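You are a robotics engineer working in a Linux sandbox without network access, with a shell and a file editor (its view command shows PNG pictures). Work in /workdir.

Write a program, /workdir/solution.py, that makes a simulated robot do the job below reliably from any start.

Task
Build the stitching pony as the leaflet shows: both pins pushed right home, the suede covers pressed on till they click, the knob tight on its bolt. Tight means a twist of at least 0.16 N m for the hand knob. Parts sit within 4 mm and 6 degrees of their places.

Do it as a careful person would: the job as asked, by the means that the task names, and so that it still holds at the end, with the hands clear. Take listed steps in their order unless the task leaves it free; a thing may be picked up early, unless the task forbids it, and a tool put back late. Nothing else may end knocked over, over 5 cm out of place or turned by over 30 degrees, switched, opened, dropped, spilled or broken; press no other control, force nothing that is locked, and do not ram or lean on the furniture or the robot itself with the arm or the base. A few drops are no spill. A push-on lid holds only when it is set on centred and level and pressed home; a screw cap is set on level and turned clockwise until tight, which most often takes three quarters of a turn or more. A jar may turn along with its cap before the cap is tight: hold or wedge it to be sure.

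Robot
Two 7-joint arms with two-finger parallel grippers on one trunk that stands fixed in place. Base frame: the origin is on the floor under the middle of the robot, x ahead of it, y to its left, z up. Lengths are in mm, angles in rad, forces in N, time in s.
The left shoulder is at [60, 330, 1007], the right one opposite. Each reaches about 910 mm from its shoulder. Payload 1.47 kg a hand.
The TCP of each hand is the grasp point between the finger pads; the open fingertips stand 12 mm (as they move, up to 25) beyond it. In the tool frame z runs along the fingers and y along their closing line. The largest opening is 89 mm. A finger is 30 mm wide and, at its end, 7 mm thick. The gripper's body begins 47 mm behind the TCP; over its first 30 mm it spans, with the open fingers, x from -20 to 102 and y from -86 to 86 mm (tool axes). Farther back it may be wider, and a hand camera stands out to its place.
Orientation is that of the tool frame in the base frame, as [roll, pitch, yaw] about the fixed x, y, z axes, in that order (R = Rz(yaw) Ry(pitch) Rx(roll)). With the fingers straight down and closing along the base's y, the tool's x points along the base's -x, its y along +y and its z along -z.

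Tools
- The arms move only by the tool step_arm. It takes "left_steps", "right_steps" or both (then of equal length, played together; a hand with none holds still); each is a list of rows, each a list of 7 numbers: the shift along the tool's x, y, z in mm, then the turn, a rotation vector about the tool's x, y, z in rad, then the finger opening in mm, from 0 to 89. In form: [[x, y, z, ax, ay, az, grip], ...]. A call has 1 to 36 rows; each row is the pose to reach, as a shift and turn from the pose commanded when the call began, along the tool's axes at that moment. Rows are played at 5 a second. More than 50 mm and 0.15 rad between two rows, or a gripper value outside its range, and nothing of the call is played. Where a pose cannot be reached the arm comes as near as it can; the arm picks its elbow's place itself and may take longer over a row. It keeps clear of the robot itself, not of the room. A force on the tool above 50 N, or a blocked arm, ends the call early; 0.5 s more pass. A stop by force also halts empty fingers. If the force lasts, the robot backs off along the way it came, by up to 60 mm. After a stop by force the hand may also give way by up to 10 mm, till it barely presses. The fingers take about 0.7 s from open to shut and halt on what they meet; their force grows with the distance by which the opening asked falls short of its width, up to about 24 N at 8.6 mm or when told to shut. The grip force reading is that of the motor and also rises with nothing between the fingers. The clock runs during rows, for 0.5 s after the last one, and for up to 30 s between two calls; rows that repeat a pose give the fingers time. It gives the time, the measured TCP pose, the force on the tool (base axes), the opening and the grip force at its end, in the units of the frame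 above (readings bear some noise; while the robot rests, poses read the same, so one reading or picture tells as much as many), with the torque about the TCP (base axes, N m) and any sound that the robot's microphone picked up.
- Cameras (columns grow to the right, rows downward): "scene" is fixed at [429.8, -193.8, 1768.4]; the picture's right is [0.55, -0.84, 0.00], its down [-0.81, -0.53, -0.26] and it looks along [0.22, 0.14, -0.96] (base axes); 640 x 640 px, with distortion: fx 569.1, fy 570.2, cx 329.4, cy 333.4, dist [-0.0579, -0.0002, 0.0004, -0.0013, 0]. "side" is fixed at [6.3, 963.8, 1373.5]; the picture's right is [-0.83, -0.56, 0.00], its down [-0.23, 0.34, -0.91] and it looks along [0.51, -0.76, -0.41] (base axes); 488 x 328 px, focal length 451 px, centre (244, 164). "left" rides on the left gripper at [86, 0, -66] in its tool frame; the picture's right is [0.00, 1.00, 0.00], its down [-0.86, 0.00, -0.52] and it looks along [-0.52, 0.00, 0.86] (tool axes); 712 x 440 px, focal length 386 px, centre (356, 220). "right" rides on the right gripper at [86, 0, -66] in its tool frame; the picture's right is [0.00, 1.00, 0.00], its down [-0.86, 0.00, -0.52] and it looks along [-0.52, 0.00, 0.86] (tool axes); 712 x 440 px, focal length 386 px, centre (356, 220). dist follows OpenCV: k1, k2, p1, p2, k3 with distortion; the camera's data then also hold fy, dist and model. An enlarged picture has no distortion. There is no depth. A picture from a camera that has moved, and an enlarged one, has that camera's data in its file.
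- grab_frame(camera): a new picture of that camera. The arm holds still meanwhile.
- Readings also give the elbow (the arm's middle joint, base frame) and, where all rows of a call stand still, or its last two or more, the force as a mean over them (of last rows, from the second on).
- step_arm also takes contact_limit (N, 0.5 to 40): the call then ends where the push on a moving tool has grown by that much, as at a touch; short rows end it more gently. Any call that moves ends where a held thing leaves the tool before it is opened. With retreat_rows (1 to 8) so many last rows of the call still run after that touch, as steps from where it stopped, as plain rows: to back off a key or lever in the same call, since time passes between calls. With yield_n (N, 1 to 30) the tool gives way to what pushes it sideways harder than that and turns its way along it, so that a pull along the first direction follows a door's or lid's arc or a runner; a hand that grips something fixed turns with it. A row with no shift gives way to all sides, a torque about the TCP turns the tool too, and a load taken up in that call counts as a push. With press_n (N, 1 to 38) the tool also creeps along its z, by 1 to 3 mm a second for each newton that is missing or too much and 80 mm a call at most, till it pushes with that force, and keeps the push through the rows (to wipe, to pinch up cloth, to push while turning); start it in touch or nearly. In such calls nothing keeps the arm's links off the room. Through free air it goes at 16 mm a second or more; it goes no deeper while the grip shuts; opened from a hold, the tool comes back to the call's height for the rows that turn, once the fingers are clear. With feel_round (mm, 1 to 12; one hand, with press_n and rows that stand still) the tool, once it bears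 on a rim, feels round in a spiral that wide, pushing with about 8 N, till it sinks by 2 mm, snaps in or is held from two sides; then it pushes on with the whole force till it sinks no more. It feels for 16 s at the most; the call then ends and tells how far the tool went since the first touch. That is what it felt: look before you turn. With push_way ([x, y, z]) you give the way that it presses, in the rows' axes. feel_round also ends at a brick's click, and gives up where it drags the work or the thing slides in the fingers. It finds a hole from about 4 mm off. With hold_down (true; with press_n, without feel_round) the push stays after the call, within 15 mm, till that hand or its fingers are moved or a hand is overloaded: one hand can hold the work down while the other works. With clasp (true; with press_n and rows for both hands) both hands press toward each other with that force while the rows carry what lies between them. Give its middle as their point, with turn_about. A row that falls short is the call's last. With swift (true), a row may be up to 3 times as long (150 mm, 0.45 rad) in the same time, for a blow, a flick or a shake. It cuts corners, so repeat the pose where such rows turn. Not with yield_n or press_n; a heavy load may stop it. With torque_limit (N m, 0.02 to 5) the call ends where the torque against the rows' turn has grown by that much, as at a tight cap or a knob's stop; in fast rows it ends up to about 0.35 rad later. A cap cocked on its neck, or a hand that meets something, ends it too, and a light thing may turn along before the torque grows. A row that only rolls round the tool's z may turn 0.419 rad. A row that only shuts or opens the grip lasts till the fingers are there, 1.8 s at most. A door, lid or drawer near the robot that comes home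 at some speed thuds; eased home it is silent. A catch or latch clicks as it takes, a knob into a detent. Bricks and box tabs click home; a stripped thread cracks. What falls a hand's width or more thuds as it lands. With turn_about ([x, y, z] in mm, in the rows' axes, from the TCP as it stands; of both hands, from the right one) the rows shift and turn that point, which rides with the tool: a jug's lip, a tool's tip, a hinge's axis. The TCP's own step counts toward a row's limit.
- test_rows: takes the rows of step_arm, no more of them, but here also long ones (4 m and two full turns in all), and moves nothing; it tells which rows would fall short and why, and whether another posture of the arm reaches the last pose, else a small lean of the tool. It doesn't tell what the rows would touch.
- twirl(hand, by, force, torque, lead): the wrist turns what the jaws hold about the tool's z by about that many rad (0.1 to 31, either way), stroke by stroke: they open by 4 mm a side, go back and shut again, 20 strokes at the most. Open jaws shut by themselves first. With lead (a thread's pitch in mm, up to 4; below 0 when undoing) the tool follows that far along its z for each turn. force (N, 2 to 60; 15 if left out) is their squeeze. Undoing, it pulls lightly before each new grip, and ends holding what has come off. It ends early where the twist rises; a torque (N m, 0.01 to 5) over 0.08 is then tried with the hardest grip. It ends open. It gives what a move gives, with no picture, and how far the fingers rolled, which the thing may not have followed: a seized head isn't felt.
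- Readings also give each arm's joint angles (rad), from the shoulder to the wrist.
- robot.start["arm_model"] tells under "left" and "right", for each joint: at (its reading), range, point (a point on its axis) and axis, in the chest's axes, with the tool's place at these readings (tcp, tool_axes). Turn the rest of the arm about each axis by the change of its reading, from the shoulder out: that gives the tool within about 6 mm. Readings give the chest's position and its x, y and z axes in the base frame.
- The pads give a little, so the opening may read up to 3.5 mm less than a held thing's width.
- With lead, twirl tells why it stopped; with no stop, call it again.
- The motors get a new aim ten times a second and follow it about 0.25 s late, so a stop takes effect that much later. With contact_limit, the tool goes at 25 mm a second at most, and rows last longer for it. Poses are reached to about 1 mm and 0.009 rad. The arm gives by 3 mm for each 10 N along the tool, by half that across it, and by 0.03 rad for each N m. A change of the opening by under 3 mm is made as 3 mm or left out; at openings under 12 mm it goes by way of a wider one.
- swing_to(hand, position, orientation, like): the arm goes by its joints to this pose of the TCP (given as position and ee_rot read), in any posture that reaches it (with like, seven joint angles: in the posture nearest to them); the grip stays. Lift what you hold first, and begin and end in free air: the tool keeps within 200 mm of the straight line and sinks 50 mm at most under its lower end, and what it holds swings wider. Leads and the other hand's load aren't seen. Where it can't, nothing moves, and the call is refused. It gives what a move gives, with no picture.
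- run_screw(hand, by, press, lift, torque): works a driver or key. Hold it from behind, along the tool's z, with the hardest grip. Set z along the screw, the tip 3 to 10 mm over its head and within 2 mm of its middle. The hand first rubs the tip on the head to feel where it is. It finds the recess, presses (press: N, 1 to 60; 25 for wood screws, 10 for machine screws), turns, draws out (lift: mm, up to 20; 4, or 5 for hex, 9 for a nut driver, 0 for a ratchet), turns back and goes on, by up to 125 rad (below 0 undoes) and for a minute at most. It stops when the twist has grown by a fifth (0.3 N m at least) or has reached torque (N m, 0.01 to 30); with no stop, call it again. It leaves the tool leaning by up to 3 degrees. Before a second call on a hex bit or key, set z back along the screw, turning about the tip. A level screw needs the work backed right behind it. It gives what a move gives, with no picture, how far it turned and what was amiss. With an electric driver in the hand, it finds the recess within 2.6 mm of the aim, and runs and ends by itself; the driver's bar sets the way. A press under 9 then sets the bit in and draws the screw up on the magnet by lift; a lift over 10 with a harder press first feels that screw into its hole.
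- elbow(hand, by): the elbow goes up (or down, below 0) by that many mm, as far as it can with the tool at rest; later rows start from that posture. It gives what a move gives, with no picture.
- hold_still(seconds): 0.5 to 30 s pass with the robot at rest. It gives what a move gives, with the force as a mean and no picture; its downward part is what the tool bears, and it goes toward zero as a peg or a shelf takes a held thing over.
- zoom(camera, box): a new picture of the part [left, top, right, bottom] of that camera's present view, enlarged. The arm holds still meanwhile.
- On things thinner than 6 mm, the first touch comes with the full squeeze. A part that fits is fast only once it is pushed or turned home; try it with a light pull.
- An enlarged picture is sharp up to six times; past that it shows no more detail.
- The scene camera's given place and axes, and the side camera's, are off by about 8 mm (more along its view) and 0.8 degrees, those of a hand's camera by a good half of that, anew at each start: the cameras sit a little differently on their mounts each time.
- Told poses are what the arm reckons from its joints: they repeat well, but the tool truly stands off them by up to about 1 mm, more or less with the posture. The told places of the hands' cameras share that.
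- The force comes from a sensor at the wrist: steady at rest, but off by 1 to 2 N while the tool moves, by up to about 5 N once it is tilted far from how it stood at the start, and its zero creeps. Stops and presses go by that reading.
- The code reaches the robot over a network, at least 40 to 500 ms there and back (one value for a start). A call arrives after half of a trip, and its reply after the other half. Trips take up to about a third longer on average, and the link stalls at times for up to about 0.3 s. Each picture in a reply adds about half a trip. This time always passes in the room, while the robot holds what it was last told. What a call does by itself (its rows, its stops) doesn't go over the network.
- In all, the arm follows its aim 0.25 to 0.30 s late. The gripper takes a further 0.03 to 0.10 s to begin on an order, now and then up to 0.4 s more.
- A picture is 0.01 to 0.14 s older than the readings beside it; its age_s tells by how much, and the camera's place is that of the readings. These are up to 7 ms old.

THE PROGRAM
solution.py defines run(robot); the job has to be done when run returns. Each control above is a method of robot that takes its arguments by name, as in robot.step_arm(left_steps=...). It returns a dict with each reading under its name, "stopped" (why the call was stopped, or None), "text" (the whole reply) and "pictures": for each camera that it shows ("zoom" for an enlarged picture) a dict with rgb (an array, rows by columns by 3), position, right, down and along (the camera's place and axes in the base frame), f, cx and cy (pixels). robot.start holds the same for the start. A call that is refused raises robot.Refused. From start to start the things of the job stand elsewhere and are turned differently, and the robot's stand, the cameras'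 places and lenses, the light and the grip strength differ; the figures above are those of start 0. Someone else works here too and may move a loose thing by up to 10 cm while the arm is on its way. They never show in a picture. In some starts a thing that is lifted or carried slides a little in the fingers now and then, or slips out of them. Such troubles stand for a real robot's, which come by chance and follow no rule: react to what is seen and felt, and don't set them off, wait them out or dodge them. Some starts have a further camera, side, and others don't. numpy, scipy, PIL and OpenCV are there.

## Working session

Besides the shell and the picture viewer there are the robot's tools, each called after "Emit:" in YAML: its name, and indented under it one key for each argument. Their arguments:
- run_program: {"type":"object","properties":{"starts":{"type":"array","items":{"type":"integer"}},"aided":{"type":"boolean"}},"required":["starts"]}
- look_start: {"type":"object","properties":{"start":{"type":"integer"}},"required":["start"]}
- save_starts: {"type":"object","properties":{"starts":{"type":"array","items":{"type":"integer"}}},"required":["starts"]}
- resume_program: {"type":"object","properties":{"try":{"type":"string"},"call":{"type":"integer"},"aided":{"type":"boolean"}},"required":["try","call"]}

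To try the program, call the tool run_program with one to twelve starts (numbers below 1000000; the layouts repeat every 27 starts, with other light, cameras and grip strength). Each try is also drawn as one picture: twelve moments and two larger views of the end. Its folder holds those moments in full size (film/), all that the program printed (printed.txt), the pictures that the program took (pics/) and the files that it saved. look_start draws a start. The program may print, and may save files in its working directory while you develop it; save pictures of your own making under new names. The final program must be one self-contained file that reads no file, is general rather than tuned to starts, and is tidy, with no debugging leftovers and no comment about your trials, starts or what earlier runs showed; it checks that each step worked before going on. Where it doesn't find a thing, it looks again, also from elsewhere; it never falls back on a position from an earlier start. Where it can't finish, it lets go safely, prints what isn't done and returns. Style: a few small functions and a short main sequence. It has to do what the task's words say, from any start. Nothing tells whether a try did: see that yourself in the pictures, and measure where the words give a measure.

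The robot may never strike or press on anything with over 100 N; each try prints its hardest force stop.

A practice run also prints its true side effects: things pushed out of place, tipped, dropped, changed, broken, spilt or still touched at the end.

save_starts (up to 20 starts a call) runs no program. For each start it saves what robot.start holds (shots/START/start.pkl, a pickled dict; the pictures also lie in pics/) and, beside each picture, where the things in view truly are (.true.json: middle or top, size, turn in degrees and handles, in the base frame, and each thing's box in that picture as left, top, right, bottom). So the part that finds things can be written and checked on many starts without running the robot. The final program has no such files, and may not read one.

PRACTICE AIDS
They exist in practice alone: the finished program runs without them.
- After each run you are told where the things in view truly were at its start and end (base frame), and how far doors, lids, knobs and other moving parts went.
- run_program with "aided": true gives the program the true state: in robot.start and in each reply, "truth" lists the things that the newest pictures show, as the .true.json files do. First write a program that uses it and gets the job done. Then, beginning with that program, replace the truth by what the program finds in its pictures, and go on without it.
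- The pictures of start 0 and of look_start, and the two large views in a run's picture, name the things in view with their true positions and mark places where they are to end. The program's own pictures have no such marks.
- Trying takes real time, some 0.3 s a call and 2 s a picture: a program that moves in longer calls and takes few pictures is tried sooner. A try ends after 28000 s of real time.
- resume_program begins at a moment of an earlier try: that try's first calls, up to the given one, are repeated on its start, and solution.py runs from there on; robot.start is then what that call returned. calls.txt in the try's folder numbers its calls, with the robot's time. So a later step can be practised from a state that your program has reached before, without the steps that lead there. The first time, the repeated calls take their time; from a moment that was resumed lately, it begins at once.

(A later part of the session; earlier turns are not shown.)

```bash
cd /workdir && wc -l src/*.py
```

```text
  238 src/a_geometry.py
  102 src/b_parts.py
  154 src/c_vision.py
  222 src/d_find.py
   84 src/e_kinematics.py
  287 src/f_arms.py
  126 src/g_grasps.py
  134 src/h_look.py
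  205 src/i_seats.py
  101 src/j_hands.py
  161 src/k_fitting.py
  112 src/z_main.py
 1926 total
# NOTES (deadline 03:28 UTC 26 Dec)
Leaflet order: 1 base; 2 spacer into socket middle (holes low, along base axis); 3 two jaws (bent inward); 4 two pins from opposite ends;
5 two covers; 6 bolt from the post-hole end ("left"); 7 washer; 8 knob (hub first); 9 wax into recess + post into small hole; 10 reel on post.
Layouts (27): base any yaw; jaws standing/leaning/lying on things; covers lying; spacer sometimes lying; pins sometimes off cradle.
shots/0..19,27,28 saved (layouts 20..26 kept unseen so far). Table z=740, boards' top 749.
Table axis-aligned, 1350x800; right wall y = (mid between boards) - 675 +-15 (worst -620); leaflet = A-frame 420 wide, foot x 750-920, yaw +-15.
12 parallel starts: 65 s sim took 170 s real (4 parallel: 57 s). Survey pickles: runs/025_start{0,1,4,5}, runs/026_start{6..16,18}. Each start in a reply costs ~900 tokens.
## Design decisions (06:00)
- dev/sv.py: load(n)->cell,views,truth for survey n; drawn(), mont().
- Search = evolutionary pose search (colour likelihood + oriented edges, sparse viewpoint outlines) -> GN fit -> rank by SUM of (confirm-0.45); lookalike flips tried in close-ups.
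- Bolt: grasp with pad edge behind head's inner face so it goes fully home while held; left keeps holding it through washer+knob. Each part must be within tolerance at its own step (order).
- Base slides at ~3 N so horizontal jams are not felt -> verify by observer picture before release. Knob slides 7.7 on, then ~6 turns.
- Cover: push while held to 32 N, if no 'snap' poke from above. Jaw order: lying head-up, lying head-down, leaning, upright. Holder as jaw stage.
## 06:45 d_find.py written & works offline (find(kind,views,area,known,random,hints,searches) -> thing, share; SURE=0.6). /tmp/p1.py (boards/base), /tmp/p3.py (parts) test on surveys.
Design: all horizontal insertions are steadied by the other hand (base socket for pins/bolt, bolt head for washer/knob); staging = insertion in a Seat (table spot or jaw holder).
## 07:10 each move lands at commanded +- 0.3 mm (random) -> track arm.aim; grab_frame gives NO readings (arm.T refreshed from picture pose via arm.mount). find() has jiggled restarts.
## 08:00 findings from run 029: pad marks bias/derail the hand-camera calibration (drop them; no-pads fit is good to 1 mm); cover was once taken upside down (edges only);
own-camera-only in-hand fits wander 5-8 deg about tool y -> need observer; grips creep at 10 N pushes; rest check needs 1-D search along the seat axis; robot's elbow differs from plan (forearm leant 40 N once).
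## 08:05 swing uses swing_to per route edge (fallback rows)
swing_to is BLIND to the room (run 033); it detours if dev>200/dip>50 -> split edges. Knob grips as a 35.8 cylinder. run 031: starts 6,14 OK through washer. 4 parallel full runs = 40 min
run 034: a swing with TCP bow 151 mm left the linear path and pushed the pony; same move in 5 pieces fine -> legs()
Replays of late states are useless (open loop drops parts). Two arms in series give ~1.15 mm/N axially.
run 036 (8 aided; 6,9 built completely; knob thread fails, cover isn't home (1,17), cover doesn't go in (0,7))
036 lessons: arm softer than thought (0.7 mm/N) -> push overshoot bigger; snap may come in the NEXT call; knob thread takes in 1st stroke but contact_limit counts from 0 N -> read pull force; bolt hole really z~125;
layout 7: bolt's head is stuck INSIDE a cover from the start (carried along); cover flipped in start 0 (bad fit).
```

```bash
cd /workdir && cat src/a_geometry.py src/b_parts.py
```

```text
import collections
import contextlib
import functools
import itertools

import cv2
import numpy as np
from scipy.linalg import block_diag
from scipy.sparse.csgraph import dijkstra
from scipy.spatial import ConvexHull
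from scipy.spatial.distance import cdist
from scipy.spatial.transform import Rotation

# ---------------------------------------------------------------- geometry

X, Y, Z = np.eye(3)
rad = np.radians
norm = np.linalg.norm


def unit(v):
    v = np.asarray(v, float)
    return v / np.maximum(norm(v, axis=-1, keepdims=True), 1e-12)


def pose(R=np.eye(3), p=(0, 0, 0)):
    T = np.eye(4)
    T[:3, :3], T[:3, 3] = R, p
    return T


def shift(*p):
    return pose(p=np.ravel(p))


def turn(vector, about=(0, 0, 0)):
    R = Rotation.from_rotvec(vector).as_matrix()
    return pose(R, about - R @ about)


def inv(T):
    return pose(T[:3, :3].T, -T[:3, :3].T @ T[:3, 3])


def apply(T, points):
    return np.asarray(points) @ T[:3, :3].T + T[:3, 3]


def rotvec(T):
    return Rotation.from_matrix(T[:3, :3]).as_rotvec()


def frame(z, x, p=(0, 0, 0)):
    """The pose at p with this z axis and its x axis as near to x as can be."""
    z = unit(z)
    y = unit(np.cross(z, np.asarray(x) + [1e-7, 2e-7, 3e-7]))
    return pose(np.c_[np.cross(y, z), y, z], p)


def blend(A, B, share):
    D = inv(A) @ B
    return A @ pose(turn(rotvec(D) * share)[:3, :3], D[:3, 3] * share)


def box(xs, ys, zs):
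    return np.array(list(itertools.product(xs, ys, zs)), float)


def ring(radius, z, sides=24):
    a = np.arange(sides) * 2 * np.pi / sides
    return np.c_[radius * np.cos(a), radius * np.sin(a), np.full(sides, z)]


def lathe(*profile):
    return np.vstack([ring(radius, z) for radius, z in profile])


def prism(profile, half):
    return np.array([(x, y, z) for x, z in profile for y in (-half, half)], float)


def mark(loop, normal, at):
    """The outline of a hole in the face with this normal."""
    return apply(frame(normal, Y, at), loop), np.asarray(normal, float)


def oblong(a, b):
    return np.array([(-a, -b, 0), (a, -b, 0), (a, b, 0), (-a, b, 0)], float)


class Shape:
    """A union of convex solids, with marks (outlines of holes) on their faces."""

    def __init__(self, solids, marks=(), step=3.0):
        self.hulls = [ConvexHull(s) for s in solids]
        self.planes = [np.unique(h.equations.round(5), axis=0) for h in self.hulls]
        self.corners = np.vstack(solids)
        self.low, self.high = self.corners.min(0), self.corners.max(0)
        self.middle, self.radius = (self.low + self.high) / 2, norm(self.high - self.low) / 2
        self.marks, self.step = marks, step

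    def edges(self):
        """Rows of point, tangent, the normals on both sides, and how squarely both must face the eye for the edge to show."""
        lines = [line for hull in self.hulls for line in self._hull_lines(hull)]
        edges = self._real(self._sample(lines, self.step))
        lines = [(a, b, n, n, 0.3) for loop, n in self.marks for a, b in zip(loop, np.roll(loop, 1, 0))]
        return np.vstack([edges, self._sample(lines, self.step)]) if lines else edges

    def skin(self):
        """Points spread over the surface."""
        step = max(self.step, 4.0)
        skin = np.vstack([h.points[h.vertices] for h in self.hulls] + [self._skin(h, step) for h in self.hulls])
        skin = skin[self.distance(skin) > -0.3]
        return skin[np.sort(np.unique((skin / step).round(), axis=0, return_index=True)[1])]

    @functools.cache
    def spread(self, step):
        """Points on the surface, about this far apart."""
        return self.skin[np.unique((self.skin / step).round(), axis=0, return_index=True)[1]]

    @staticmethod
    def _hull_lines(hull):
        for i, others in enumerate(hull.neighbors):
            for k, j in enumerate(others):
                n, m = hull.equations[i, :3], hull.equations[j, :3]
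                if j > i and n @ m < 0.9999:
                    yield (*hull.points[np.delete(hull.simplices[i], k)], n, m, 0.12 if n @ m < 0.9 else 1)

    @staticmethod
    def _sample(lines, step):
        rows = []
        for a, b, n, m, facing in lines:
            count = max(1, round(norm(b - a) / step))
            rows += [np.r_[a + (b - a) * (k + 0.5) / count, unit(b - a), n, m, facing] for k in range(count)]
        return np.array(rows)

    def _real(self, edges):
        """Leave out the seams where two solids meet flush."""
        p, n, m = edges[:, :3], edges[:, 6:9], edges[:, 9:12]
        cos = (n * m).sum(1, keepdims=True)
        shut_n = self.distance(p + 0.1 * n - 0.3 * unit(m - cos * n)) < 0
        shut_m = self.distance(p + 0.1 * m - 0.3 * unit(n - cos * m)) < 0
        hollow = self.distance(p + 0.3 * unit(n + m)) < 0
        return edges[~(shut_n | shut_m) | (hollow & (shut_n != shut_m))]

    @staticmethod
    def _skin(hull, step):
        points = []
        for a, b, c in hull.points[hull.simplices]:
            n = int(max(norm(b - a), norm(c - a), norm(c - b)) / step) + 1
            u, v = np.triu_indices(n + 1)
            points.append(a + np.outer(u / n, b - a) + np.outer(1 - v / n, c - a))
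        return np.vstack(points)

    def distance(self, points):
        """A lower bound on the distance from the shape, below zero inside it."""
        return np.min([(planes[:, :3] @ points.T + planes[:, 3:]).max(0) for planes in self.planes], axis=0)

    def hides(self, points, eye, margin=-0.25):
        """Whether the shape, grown by the margin, lies between each point and the eye."""
        hidden = np.zeros(len(points), bool)
        for planes in self.planes:
            a = planes[:, :3] @ points.T + planes[:, 3:] - margin
            b = (planes[:, :3] @ eye + planes[:, 3] - margin)[:, None]
            t = a / np.where(np.abs(a - b) < 1e-9, 1e-9, a - b)
            enter = np.where((a > 0) & (b <= 0), t, 0).max(0)
            leave = np.where((a <= 0) & (b > 0), t, 1).min(0)
            hidden |= (enter < leave) & ~((a > 0) & (b > 0)).any(0)
        return hidden

    def outline(self, eye):
        """The edge samples that show from the eye."""
        e = self.edges
        sight = unit(eye - e[:, :3])
        a, b = (sight * e[:, 6:9]).sum(1), (sight * e[:, 9:12]).sum(1)
        e = e[((a > 0) != (b > 0)) | (np.minimum(a, b) > e[:, 12])]
        return e[~self.hides(e[:, :3], eye)]


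class Balls:
    """A union of spheres, to stand for an arm."""

    def __init__(self, centres, radii):
        self.centres, self.radii = centres, radii
        self.low, self.high = (centres - radii[:, None]).min(0), (centres + radii[:, None]).max(0)
        self.middle, self.radius = (self.low + self.high) / 2, norm(self.high - self.low) / 2

    def distance(self, points):
        return (cdist(self.centres, points) - self.radii[:, None]).min(0)

    def hides(self, points, eye, margin=0.0):
        sight, offset = points - eye, self.centres - eye
        along = offset @ unit(sight).T
        aside = (offset**2).sum(1)[:, None] - along**2
        return ((aside < (self.radii[:, None] + margin) ** 2) & (along > 0) & (along < norm(sight, axis=1))).any(0)


class Thing:
    """A shape at a pose. A built part has its place on the base, a missing one isn't sure, one that has clicked or is threaded on is fast."""

    def __init__(self, kind, T, shape=None):
        self.kind, self.T, self.shape = kind, T, shape or SHAPES[kind]
        self.place, self.sure, self.fast = None, True, False

    @property
    def middle(self):
        return apply(self.T, self.shape.middle)

    def at(self, T):
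        return Thing(self.kind, T, self.shape)

    def hides(self, points, eye, margin):
        back = inv(self.T)
        return self.shape.hides(apply(back, points), apply(back, eye), margin)


def gap(points, things, cap=30.0, table=True):
    """How far the points are from the things and the table, up to the cap."""
    flat = points.reshape(-1, 3)
    gaps = np.minimum(flat[:, 2] - TABLE if table else np.full(len(flat), cap), cap)
    low, high = flat.min(0), flat.max(0)
    for thing in things:
        shape, middle = thing.shape, thing.middle
        if norm(np.clip(middle, low, high) - middle) < shape.radius + cap:
            local = (flat - thing.T[:3, 3]) @ thing.T[:3, :3]
            inside = np.abs(local - shape.middle) < (shape.high - shape.low) / 2 + cap
            near = np.flatnonzero(inside[:, 0] & inside[:, 1] & inside[:, 2])
            if len(near):
                gaps[near] = np.minimum(gaps[near], shape.distance(local[near]))
    return gaps.reshape(points.shape[:-1])


def carry(poses, points):
    """The points at each of the poses."""
    poses = np.asarray(poses)
    return points @ np.swapaxes(poses[..., :3, :3], -1, -2) + poses[..., None, :3, 3]


# ---------------------------------------------------------------- the parts and the gripper (mm)

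TABLE = 740.0
SIDES = (1, -1)
HALF_TURN = turn(np.pi * Z)


def block(x, y, dx, dy, top, foot=9):
    return box((x - dx / 2, x + dx / 2), (y - dy / 2, y + dy / 2), (foot, top))


def walls(x, y, outer, inner, top, foot=9):
    (a, b), (c, d) = outer, inner
    return [block(x, y + s * (b + d) / 4, a, (b - d) / 2, top, foot) for s in SIDES] + [
        block(x + s * (a + c) / 4, y, (a - c) / 2, d, top, foot) for s in SIDES]


def cradle(x, y, slot, floor):
    return [block(x, y, 8, slot + 8, floor)] + [block(x, y + s * (slot / 2 + 2), 8, 4, floor + 6, floor) for s in SIDES]


def bores(radius, x, y, z):
    return [mark(ring(radius, 0, 12), s * X, (s * x, k * y, z)) for s in SIDES for k in SIDES]


SHAPES = {
    "base": Shape(
        [block(0, 0, 260, 90, 18, 0), *walls(0, 0, (87.1, 75.5), (63.3, 50.7), 57.9, 18)]
        + [block(s * 23.55, 0, 16.2, 50.7, 25.8, 18) for s in SIDES],
        [mark(ring(5.1, 0, 12), Z, (-100, 0, 18)), mark(ring(19, 0), Z, (100, 0, 18))]
        + [mark(ring(5, 0, 12), s * k * X, (s * x, -12 * s, 43)) for s in SIDES for k, x in ((1, 43.55), (-1, 31.65))]),
    "spacer": Shape([np.r_[block(0, 0, 30, 50, 56, 4), block(0, 0, 28, 48, 0, 0)]], bores(4.8, 15, 12, 25)),
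    "jaw": Shape(
        [np.r_[block(0, 0, 16, 50, 130, 4), block(0, 0, 13.4, 47.4, 0, 0)],
         prism([(-8, 130), (8, 130), (22, 164), (22, 170), (6, 170), (-8, 146)], 25),
         np.r_[block(14, 0, 8, 48, 188.5, 170), block(14, 0, 5, 46, 190, 190)]],
        bores(4.8, 8, 12, 17) + [mark(oblong(5.3, 5.3), s * X, (s * 8, 0, 100)) for s in SIDES]),
    "pin": Shape([lathe((8, -20), (9, -19), (9, 0)), lathe((4, 0), (4, 66.5), (1.8, 74))], step=2),
    "cover": Shape([block(0, 0, 14.5, 54.5, 24.4, 0)],
                   [mark(oblong(24.4, 4.5), -Z, 0 * Z)] + [mark([26 * X, -26 * X], s * X, (s * 7.25, 0, 21.3)) for s in SIDES], step=2),
    "bolt": Shape([lathe((6, -10.8), (11, -8), (11, 0)), np.r_[block(0, 0, 10.1, 10.1, 10.8, 0), block(0, 0, 8, 8, 12, 12)],
                   lathe((4, 12), (4, 84.5), (3, 85.5))], step=2),
    "washer": Shape([lathe((13.7, -2.8), (13.7, 2.8))], [mark(ring(4.6, 0), s * Z, s * 2.8 * Z) for s in SIDES], step=2),
    "knob": Shape(
        [lathe((9.5, 0), (9.5, 10)), lathe((15.7, 10), (15.7, 27))]
        + [np.r_[ring(4, 10.1, 16), ring(4, 26.9, 16)] + p for p in ring(14, 0, 6)],
        [mark(ring(4.2, 0), Z, 27 * Z), mark(ring(4.2, 0), -Z, 0 * Z)], step=2),
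    "post": Shape([lathe((4.2, 0), (5, 0.8), (5, 69.2), (4.2, 70))], step=2),
    "wax": Shape([lathe((17.5, 0), (17.9, 1), (17.9, 24), (16, 26))], step=2),
    "reel": Shape([lathe((16.8, 0), (18.5, 2.7), (18.5, 43.3), (16.8, 46))],
                  [mark(ring(r, 0), s * Z, (23 + 23 * s) * Z) for r in (5.4, 9.2) for s in SIDES], step=2),
    "jaw board": Shape(
        [block(0, 0, 240, 260, 9, 0), *walls(-70, 85, (34, 68), (18, 52), 37), *walls(20, 85, (34, 68), (18, 52), 37),
         block(85, 85, 7, 40, 19), block(85, 0, 7, 40, 19), *cradle(-70, -25, 9, 20), *cradle(-20, -25, 9, 20),
         *cradle(-40, -95, 12, 19), *cradle(15, -95, 9, 20)], step=5),
    "parts board": Shape(
        [block(0, 0, 240, 260, 9, 0), *walls(-75, -15, (15, 37), (7, 29), 16), block(0, -15, 7, 7, 15),
         block(80, -15, 28, 28, 29), block(80, 85, 8, 8, 15), *cradle(13, -95, 9, 20), *cradle(63, -95, 9, 20)], step=5),
    "board": Shape([block(0, 0, 240, 260, 9, 0)], step=5),
    "leaflet": Shape([prism([(-141, 0), (141, 0), (0, 268)], 210)], step=12),
    "wall": Shape([box((-500, 1500), (-300, 0), (0, 2000))], step=500),
}


def fingertip(width):
    """How far the fingertips stand beyond the TCP: they swing forward as they shut."""
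    return np.sqrt(55**2 - (width / 2 - 9) ** 2) - 30.2


@functools.cache
def fingers(width):
    tip, y, solids = fingertip(width), width / 2, []
    for s in SIDES:
        solids += [np.vstack([box((-x, x), (s * y, s * (y + 6)), (tip - z,)) for x, z in ((11.5, 0), (14.5, 1.5), (16, 5), (16, 41))]),
                   box((-8.5, 8.5), (s * (y + 6), s * (y + 11)), (tip - 41, tip - 6)),
                   box((-14, 14), (s * (y + 3), s * (y + 20)), (tip - 56, tip - 37))]
    return Shape(solids)


@functools.cache
def palm(width):
    tip, y = fingertip(width), width / 2
    links = [np.r_[box((-14, 14), (s * (y + 3), s * (y + 34)), (tip - 68, tip - 52)),
                   box((-9, 9), (s * 15, s * (y + 41)), (-97, -78))] for s in SIDES]
    body = np.r_[box((-20, 30), (-40, 40), (-47,)), box((-26, 32), (-52, 52), (-80,)), ring(41, -150, 12)]
    camera = prism([(73, -72), (96, -59), (109, -84), (85, -100)], 15)
    strut = prism([(33, -115), (33, -128), (86, -94), (80, -85)], 6)
    wrist = np.r_[ring(41, -150, 12), ring(41, -200, 12)]
    return Shape([*links, body, camera, strut, wrist, box((-57, -28), (-18, 18), (-122, -78))], step=10)


@functools.cache
def hand_points(width, step):
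    return np.r_[fingers(width).spread(step), palm(width).spread(1.6 * step + 4)]


@functools.cache
def fingertips(width):
    points = fingers(width).spread(5)
    return points[points[:, 2] > fingertip(width) - 4]
```

```bash
cd /workdir && cat src/c_vision.py
```

```text
# ---------------------------------------------------------------- fitting shapes to pictures

def lens():
    return Thing("lens", np.eye(4), Balls(np.zeros((1, 3)), np.zeros(1)))


class View:
    """A picture without distortion. Its lens is a Thing whose pose corrects the camera's told place."""

    def __init__(self, picture, lens, blockers=()):
        self.f, self.lens, self.blockers = picture["f"], lens, list(blockers)
        self.centre, self.colours = np.array([picture["cx"], picture["cy"]]) - 0.5, {}
        axes = np.c_[picture["right"], picture["down"], picture["along"]]
        self.told = pose(Rotation.from_matrix(axes).as_matrix(), picture["position"])
        self.levels = [cv2.GaussianBlur(np.array(picture["rgb"], np.uint8), (0, 0), 0.7)]
        for _ in range(3):
            self.levels.append(cv2.pyrDown(self.levels[-1]))

    @property
    def T(self):
        return self.told @ self.lens.T

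    @property
    def eye(self):
        return self.T[:3, 3]

    def project(self, points):
        local = apply(inv(self.T), points)
        return self.f * local[..., :2] / np.maximum(local[..., 2:], 1) + self.centre, local[..., 2]

    def rays(self, pixels):
        flat = (np.asarray(pixels) - self.centre) / self.f
        return unit(np.concatenate([flat, np.ones_like(flat[..., :1])], -1)) @ self.T[:3, :3].T

    def covers(self, pixels, border=0):
        height, width = self.levels[0].shape[:2]
        u, v = pixels[..., 0], pixels[..., 1]
        return (u > border) & (v > border) & (u < width - 1 - border) & (v < height - 1 - border)


def in_sight(points, eye, things, margin=1.0):
    """Which points no thing hides from the eye."""
    seen, centre = np.ones(len(points), bool), points.mean(0)
    spread, sight = norm(points - centre, axis=1).max(), centre - eye
    for thing in things:
        nearest = eye + sight * np.clip((thing.middle - eye) @ sight / (sight @ sight), 0, 1)
        if norm(thing.middle - nearest) < thing.shape.radius + spread + margin:
            seen &= ~thing.hides(points, eye, margin)
    return seen


def edge_offsets(view, pixels, tangents, reach):
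    """How far (px) across each pixel's tangent the likeliest edge lies, and how sure that is."""
    level = int(np.clip(np.log2(reach / 6), 0, 3))
    scale, normals = 2**level, tangents[:, ::-1] * [1, -1]
    count = int(2 * reach / scale) + 3
    steps = np.arange(-count, count + 1) / 2
    lines = pixels[:, None] / scale + steps[:, None] * normals[:, None]
    profile = np.mean([cv2.remap(view.levels[level], (lines + k * tangents[:, None]).astype(np.float32), None,
                                 cv2.INTER_CUBIC, borderMode=cv2.BORDER_REPLICATE) for k in (-1.5, 0, 1.5)], axis=0)
    slope = norm((profile[:, 2:] - profile[:, :-2]) / (profile.mean(1, keepdims=True) + 25), axis=2)
    before, here, after, steps = slope[:, :-2], slope[:, 1:-1], slope[:, 2:], steps[2:-2]
    merit = ((here >= after) & (here > before)) * np.sqrt(here) * np.exp(-(steps * scale / reach) ** 2)
    best = np.arange(len(pixels)), merit.argmax(1)
    a, b, c = before[best], here[best], after[best]
    offsets = steps[best[1]] + np.clip((a - c) / np.minimum(a - 2 * b + c, -1e-6), -1, 1) / 4
    return offsets * scale, np.clip((b - 0.02) / 0.06, 0, 1) * (merit[best] > 0)


def match_edges(view, thing, reach, others):
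    """For the thing's edges in sight: point, direction across, offset (mm), sureness and pixel size (mm)."""
    pixel, depth = view.project(thing.middle)
    if depth < 20 or not view.covers(pixel, -view.f * thing.shape.radius / depth):
        return None
    edges = thing.shape.outline(apply(inv(thing.T), view.eye))
    points = apply(thing.T, edges[:, :3])
    pixels, depth = view.project(points)
    keep = view.covers(pixels, 4) & (depth > 20)
    if keep.sum() > 2:
        keep &= in_sight(points, view.eye, [other for other in (*others, *view.blockers) if other is not thing])
    if keep.sum() < 3:
        return None
    points, pixels, size = points[keep], pixels[keep], depth[keep] / view.f
    tangents = unit(view.project(points + 0.1 * edges[keep, 3:6] @ thing.T[:3, :3].T)[0] - pixels)
    offsets, sure = edge_offsets(view, pixels, tangents, max(2.5, reach / np.median(size)))
    normals = tangents[:, ::-1] * [1, -1]
    across = np.c_[normals, -((pixels - view.centre) * normals).sum(1) / view.f] @ view.T[:3, :3].T
    return points, across, offsets * size, sure, size


def trust(turns, shifts, T=np.eye(4), lever=(0, 0, 0)):
    """The weight of a pose known to these standard deviations along the axes of T, at this lever from the thing's middle."""
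    A = np.kron(np.eye(2), T[:3, :3].T)
    A[3:, :3] = T[:3, :3].T @ np.cross(np.eye(3), lever).T
    return A.T @ np.diag(np.r_[np.ones(3) * turns, np.ones(3) * shifts] ** -2.0) @ A


def moved(thing, start):
    return np.r_[rotvec(thing.T @ inv(start.T)), thing.middle - start.middle]


LOOSE = trust(0.15, 10)
LEVEL = trust((0.001, 0.001, 0.2), (10, 10, 0.7))
MOUNT = trust(0.015, 8)


def fit(free, views, reaches, others=()):
    """Move the free things and lenses, given with their trust, until their edges lie on the pictures' edges."""
    slots = {thing: slice(6 * k, 6 * k + 6) for k, thing in enumerate(free)}
    starts, prior = {thing: thing.at(thing.T) for thing in free}, block_diag(*free.values())
    bodies = [thing for thing in free if "lens" not in thing.kind]
    for reach in reaches:
        rows = [np.zeros((1, len(prior) + 2))]
        for view, thing in itertools.product(views, bodies):
            if found := match_edges(view, thing, reach, [*others, *bodies]):
                points, across, offsets, sure, size = found
                row, R = np.zeros((len(points), len(prior))), view.told[:3, :3]
                row[:, slots[thing]] = np.c_[np.cross(points - thing.middle, across), across]
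                if view.lens in free:
                    row[:, slots[view.lens]] = -np.c_[np.cross(points - view.eye, across) @ R, across @ R]
                rows.append(np.c_[row, offsets, 0.1 * sure / (0.2**2 + size**2)])
        rows = np.vstack(rows)
        J, offsets, weights = rows[:, :-2], rows[:, -2], rows[:, -1]
        pull, step = prior @ np.concatenate([moved(*pair) for pair in starts.items()]), np.zeros(len(prior))
        for share in (1, 0.6, 0.4, 0.25, 0.25):
            JW = J.T * (weights / (1 + ((offsets - J @ step) / (reach * share)) ** 2) ** 2)
            step = np.linalg.solve(JW @ J + prior, JW @ offsets - pull)
        for thing, slot in slots.items():
            thing.T = shift(step[slot][3:]) @ turn(step[slot][:3], thing.middle) @ thing.T


def confirmed(thing, views, others):
    """For each of the thing's edge samples in sight, how well the pictures confirm it, from 0 to 1."""
    marks = [np.zeros(5)]
    for view in views:
        if found := match_edges(view, thing, 1.2, others):
            _, _, offsets, sure, size = found
            marks.append(sure * np.exp(-((offsets / (0.6 + size)) ** 2)))
    return np.concatenate(marks)


Match = collections.namedtuple("Match", "thing share evidence")


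def best_fit(guesses, views, weight, reaches, others, expected=None):
    """Fit each guess at a thing. Gives the one with the most evidence, and the share of its edges that is confirmed."""
    matches = []
    for guess in guesses:
        fit({guess: weight}, views, reaches, others)
        marks, surprise = confirmed(guess, views, others), moved(guess, expected or guess)
        matches.append(Match(guess, marks.mean(), (marks - 0.45).sum() - surprise @ weight @ surprise))
    return max(matches, key=lambda match: match.evidence)
```

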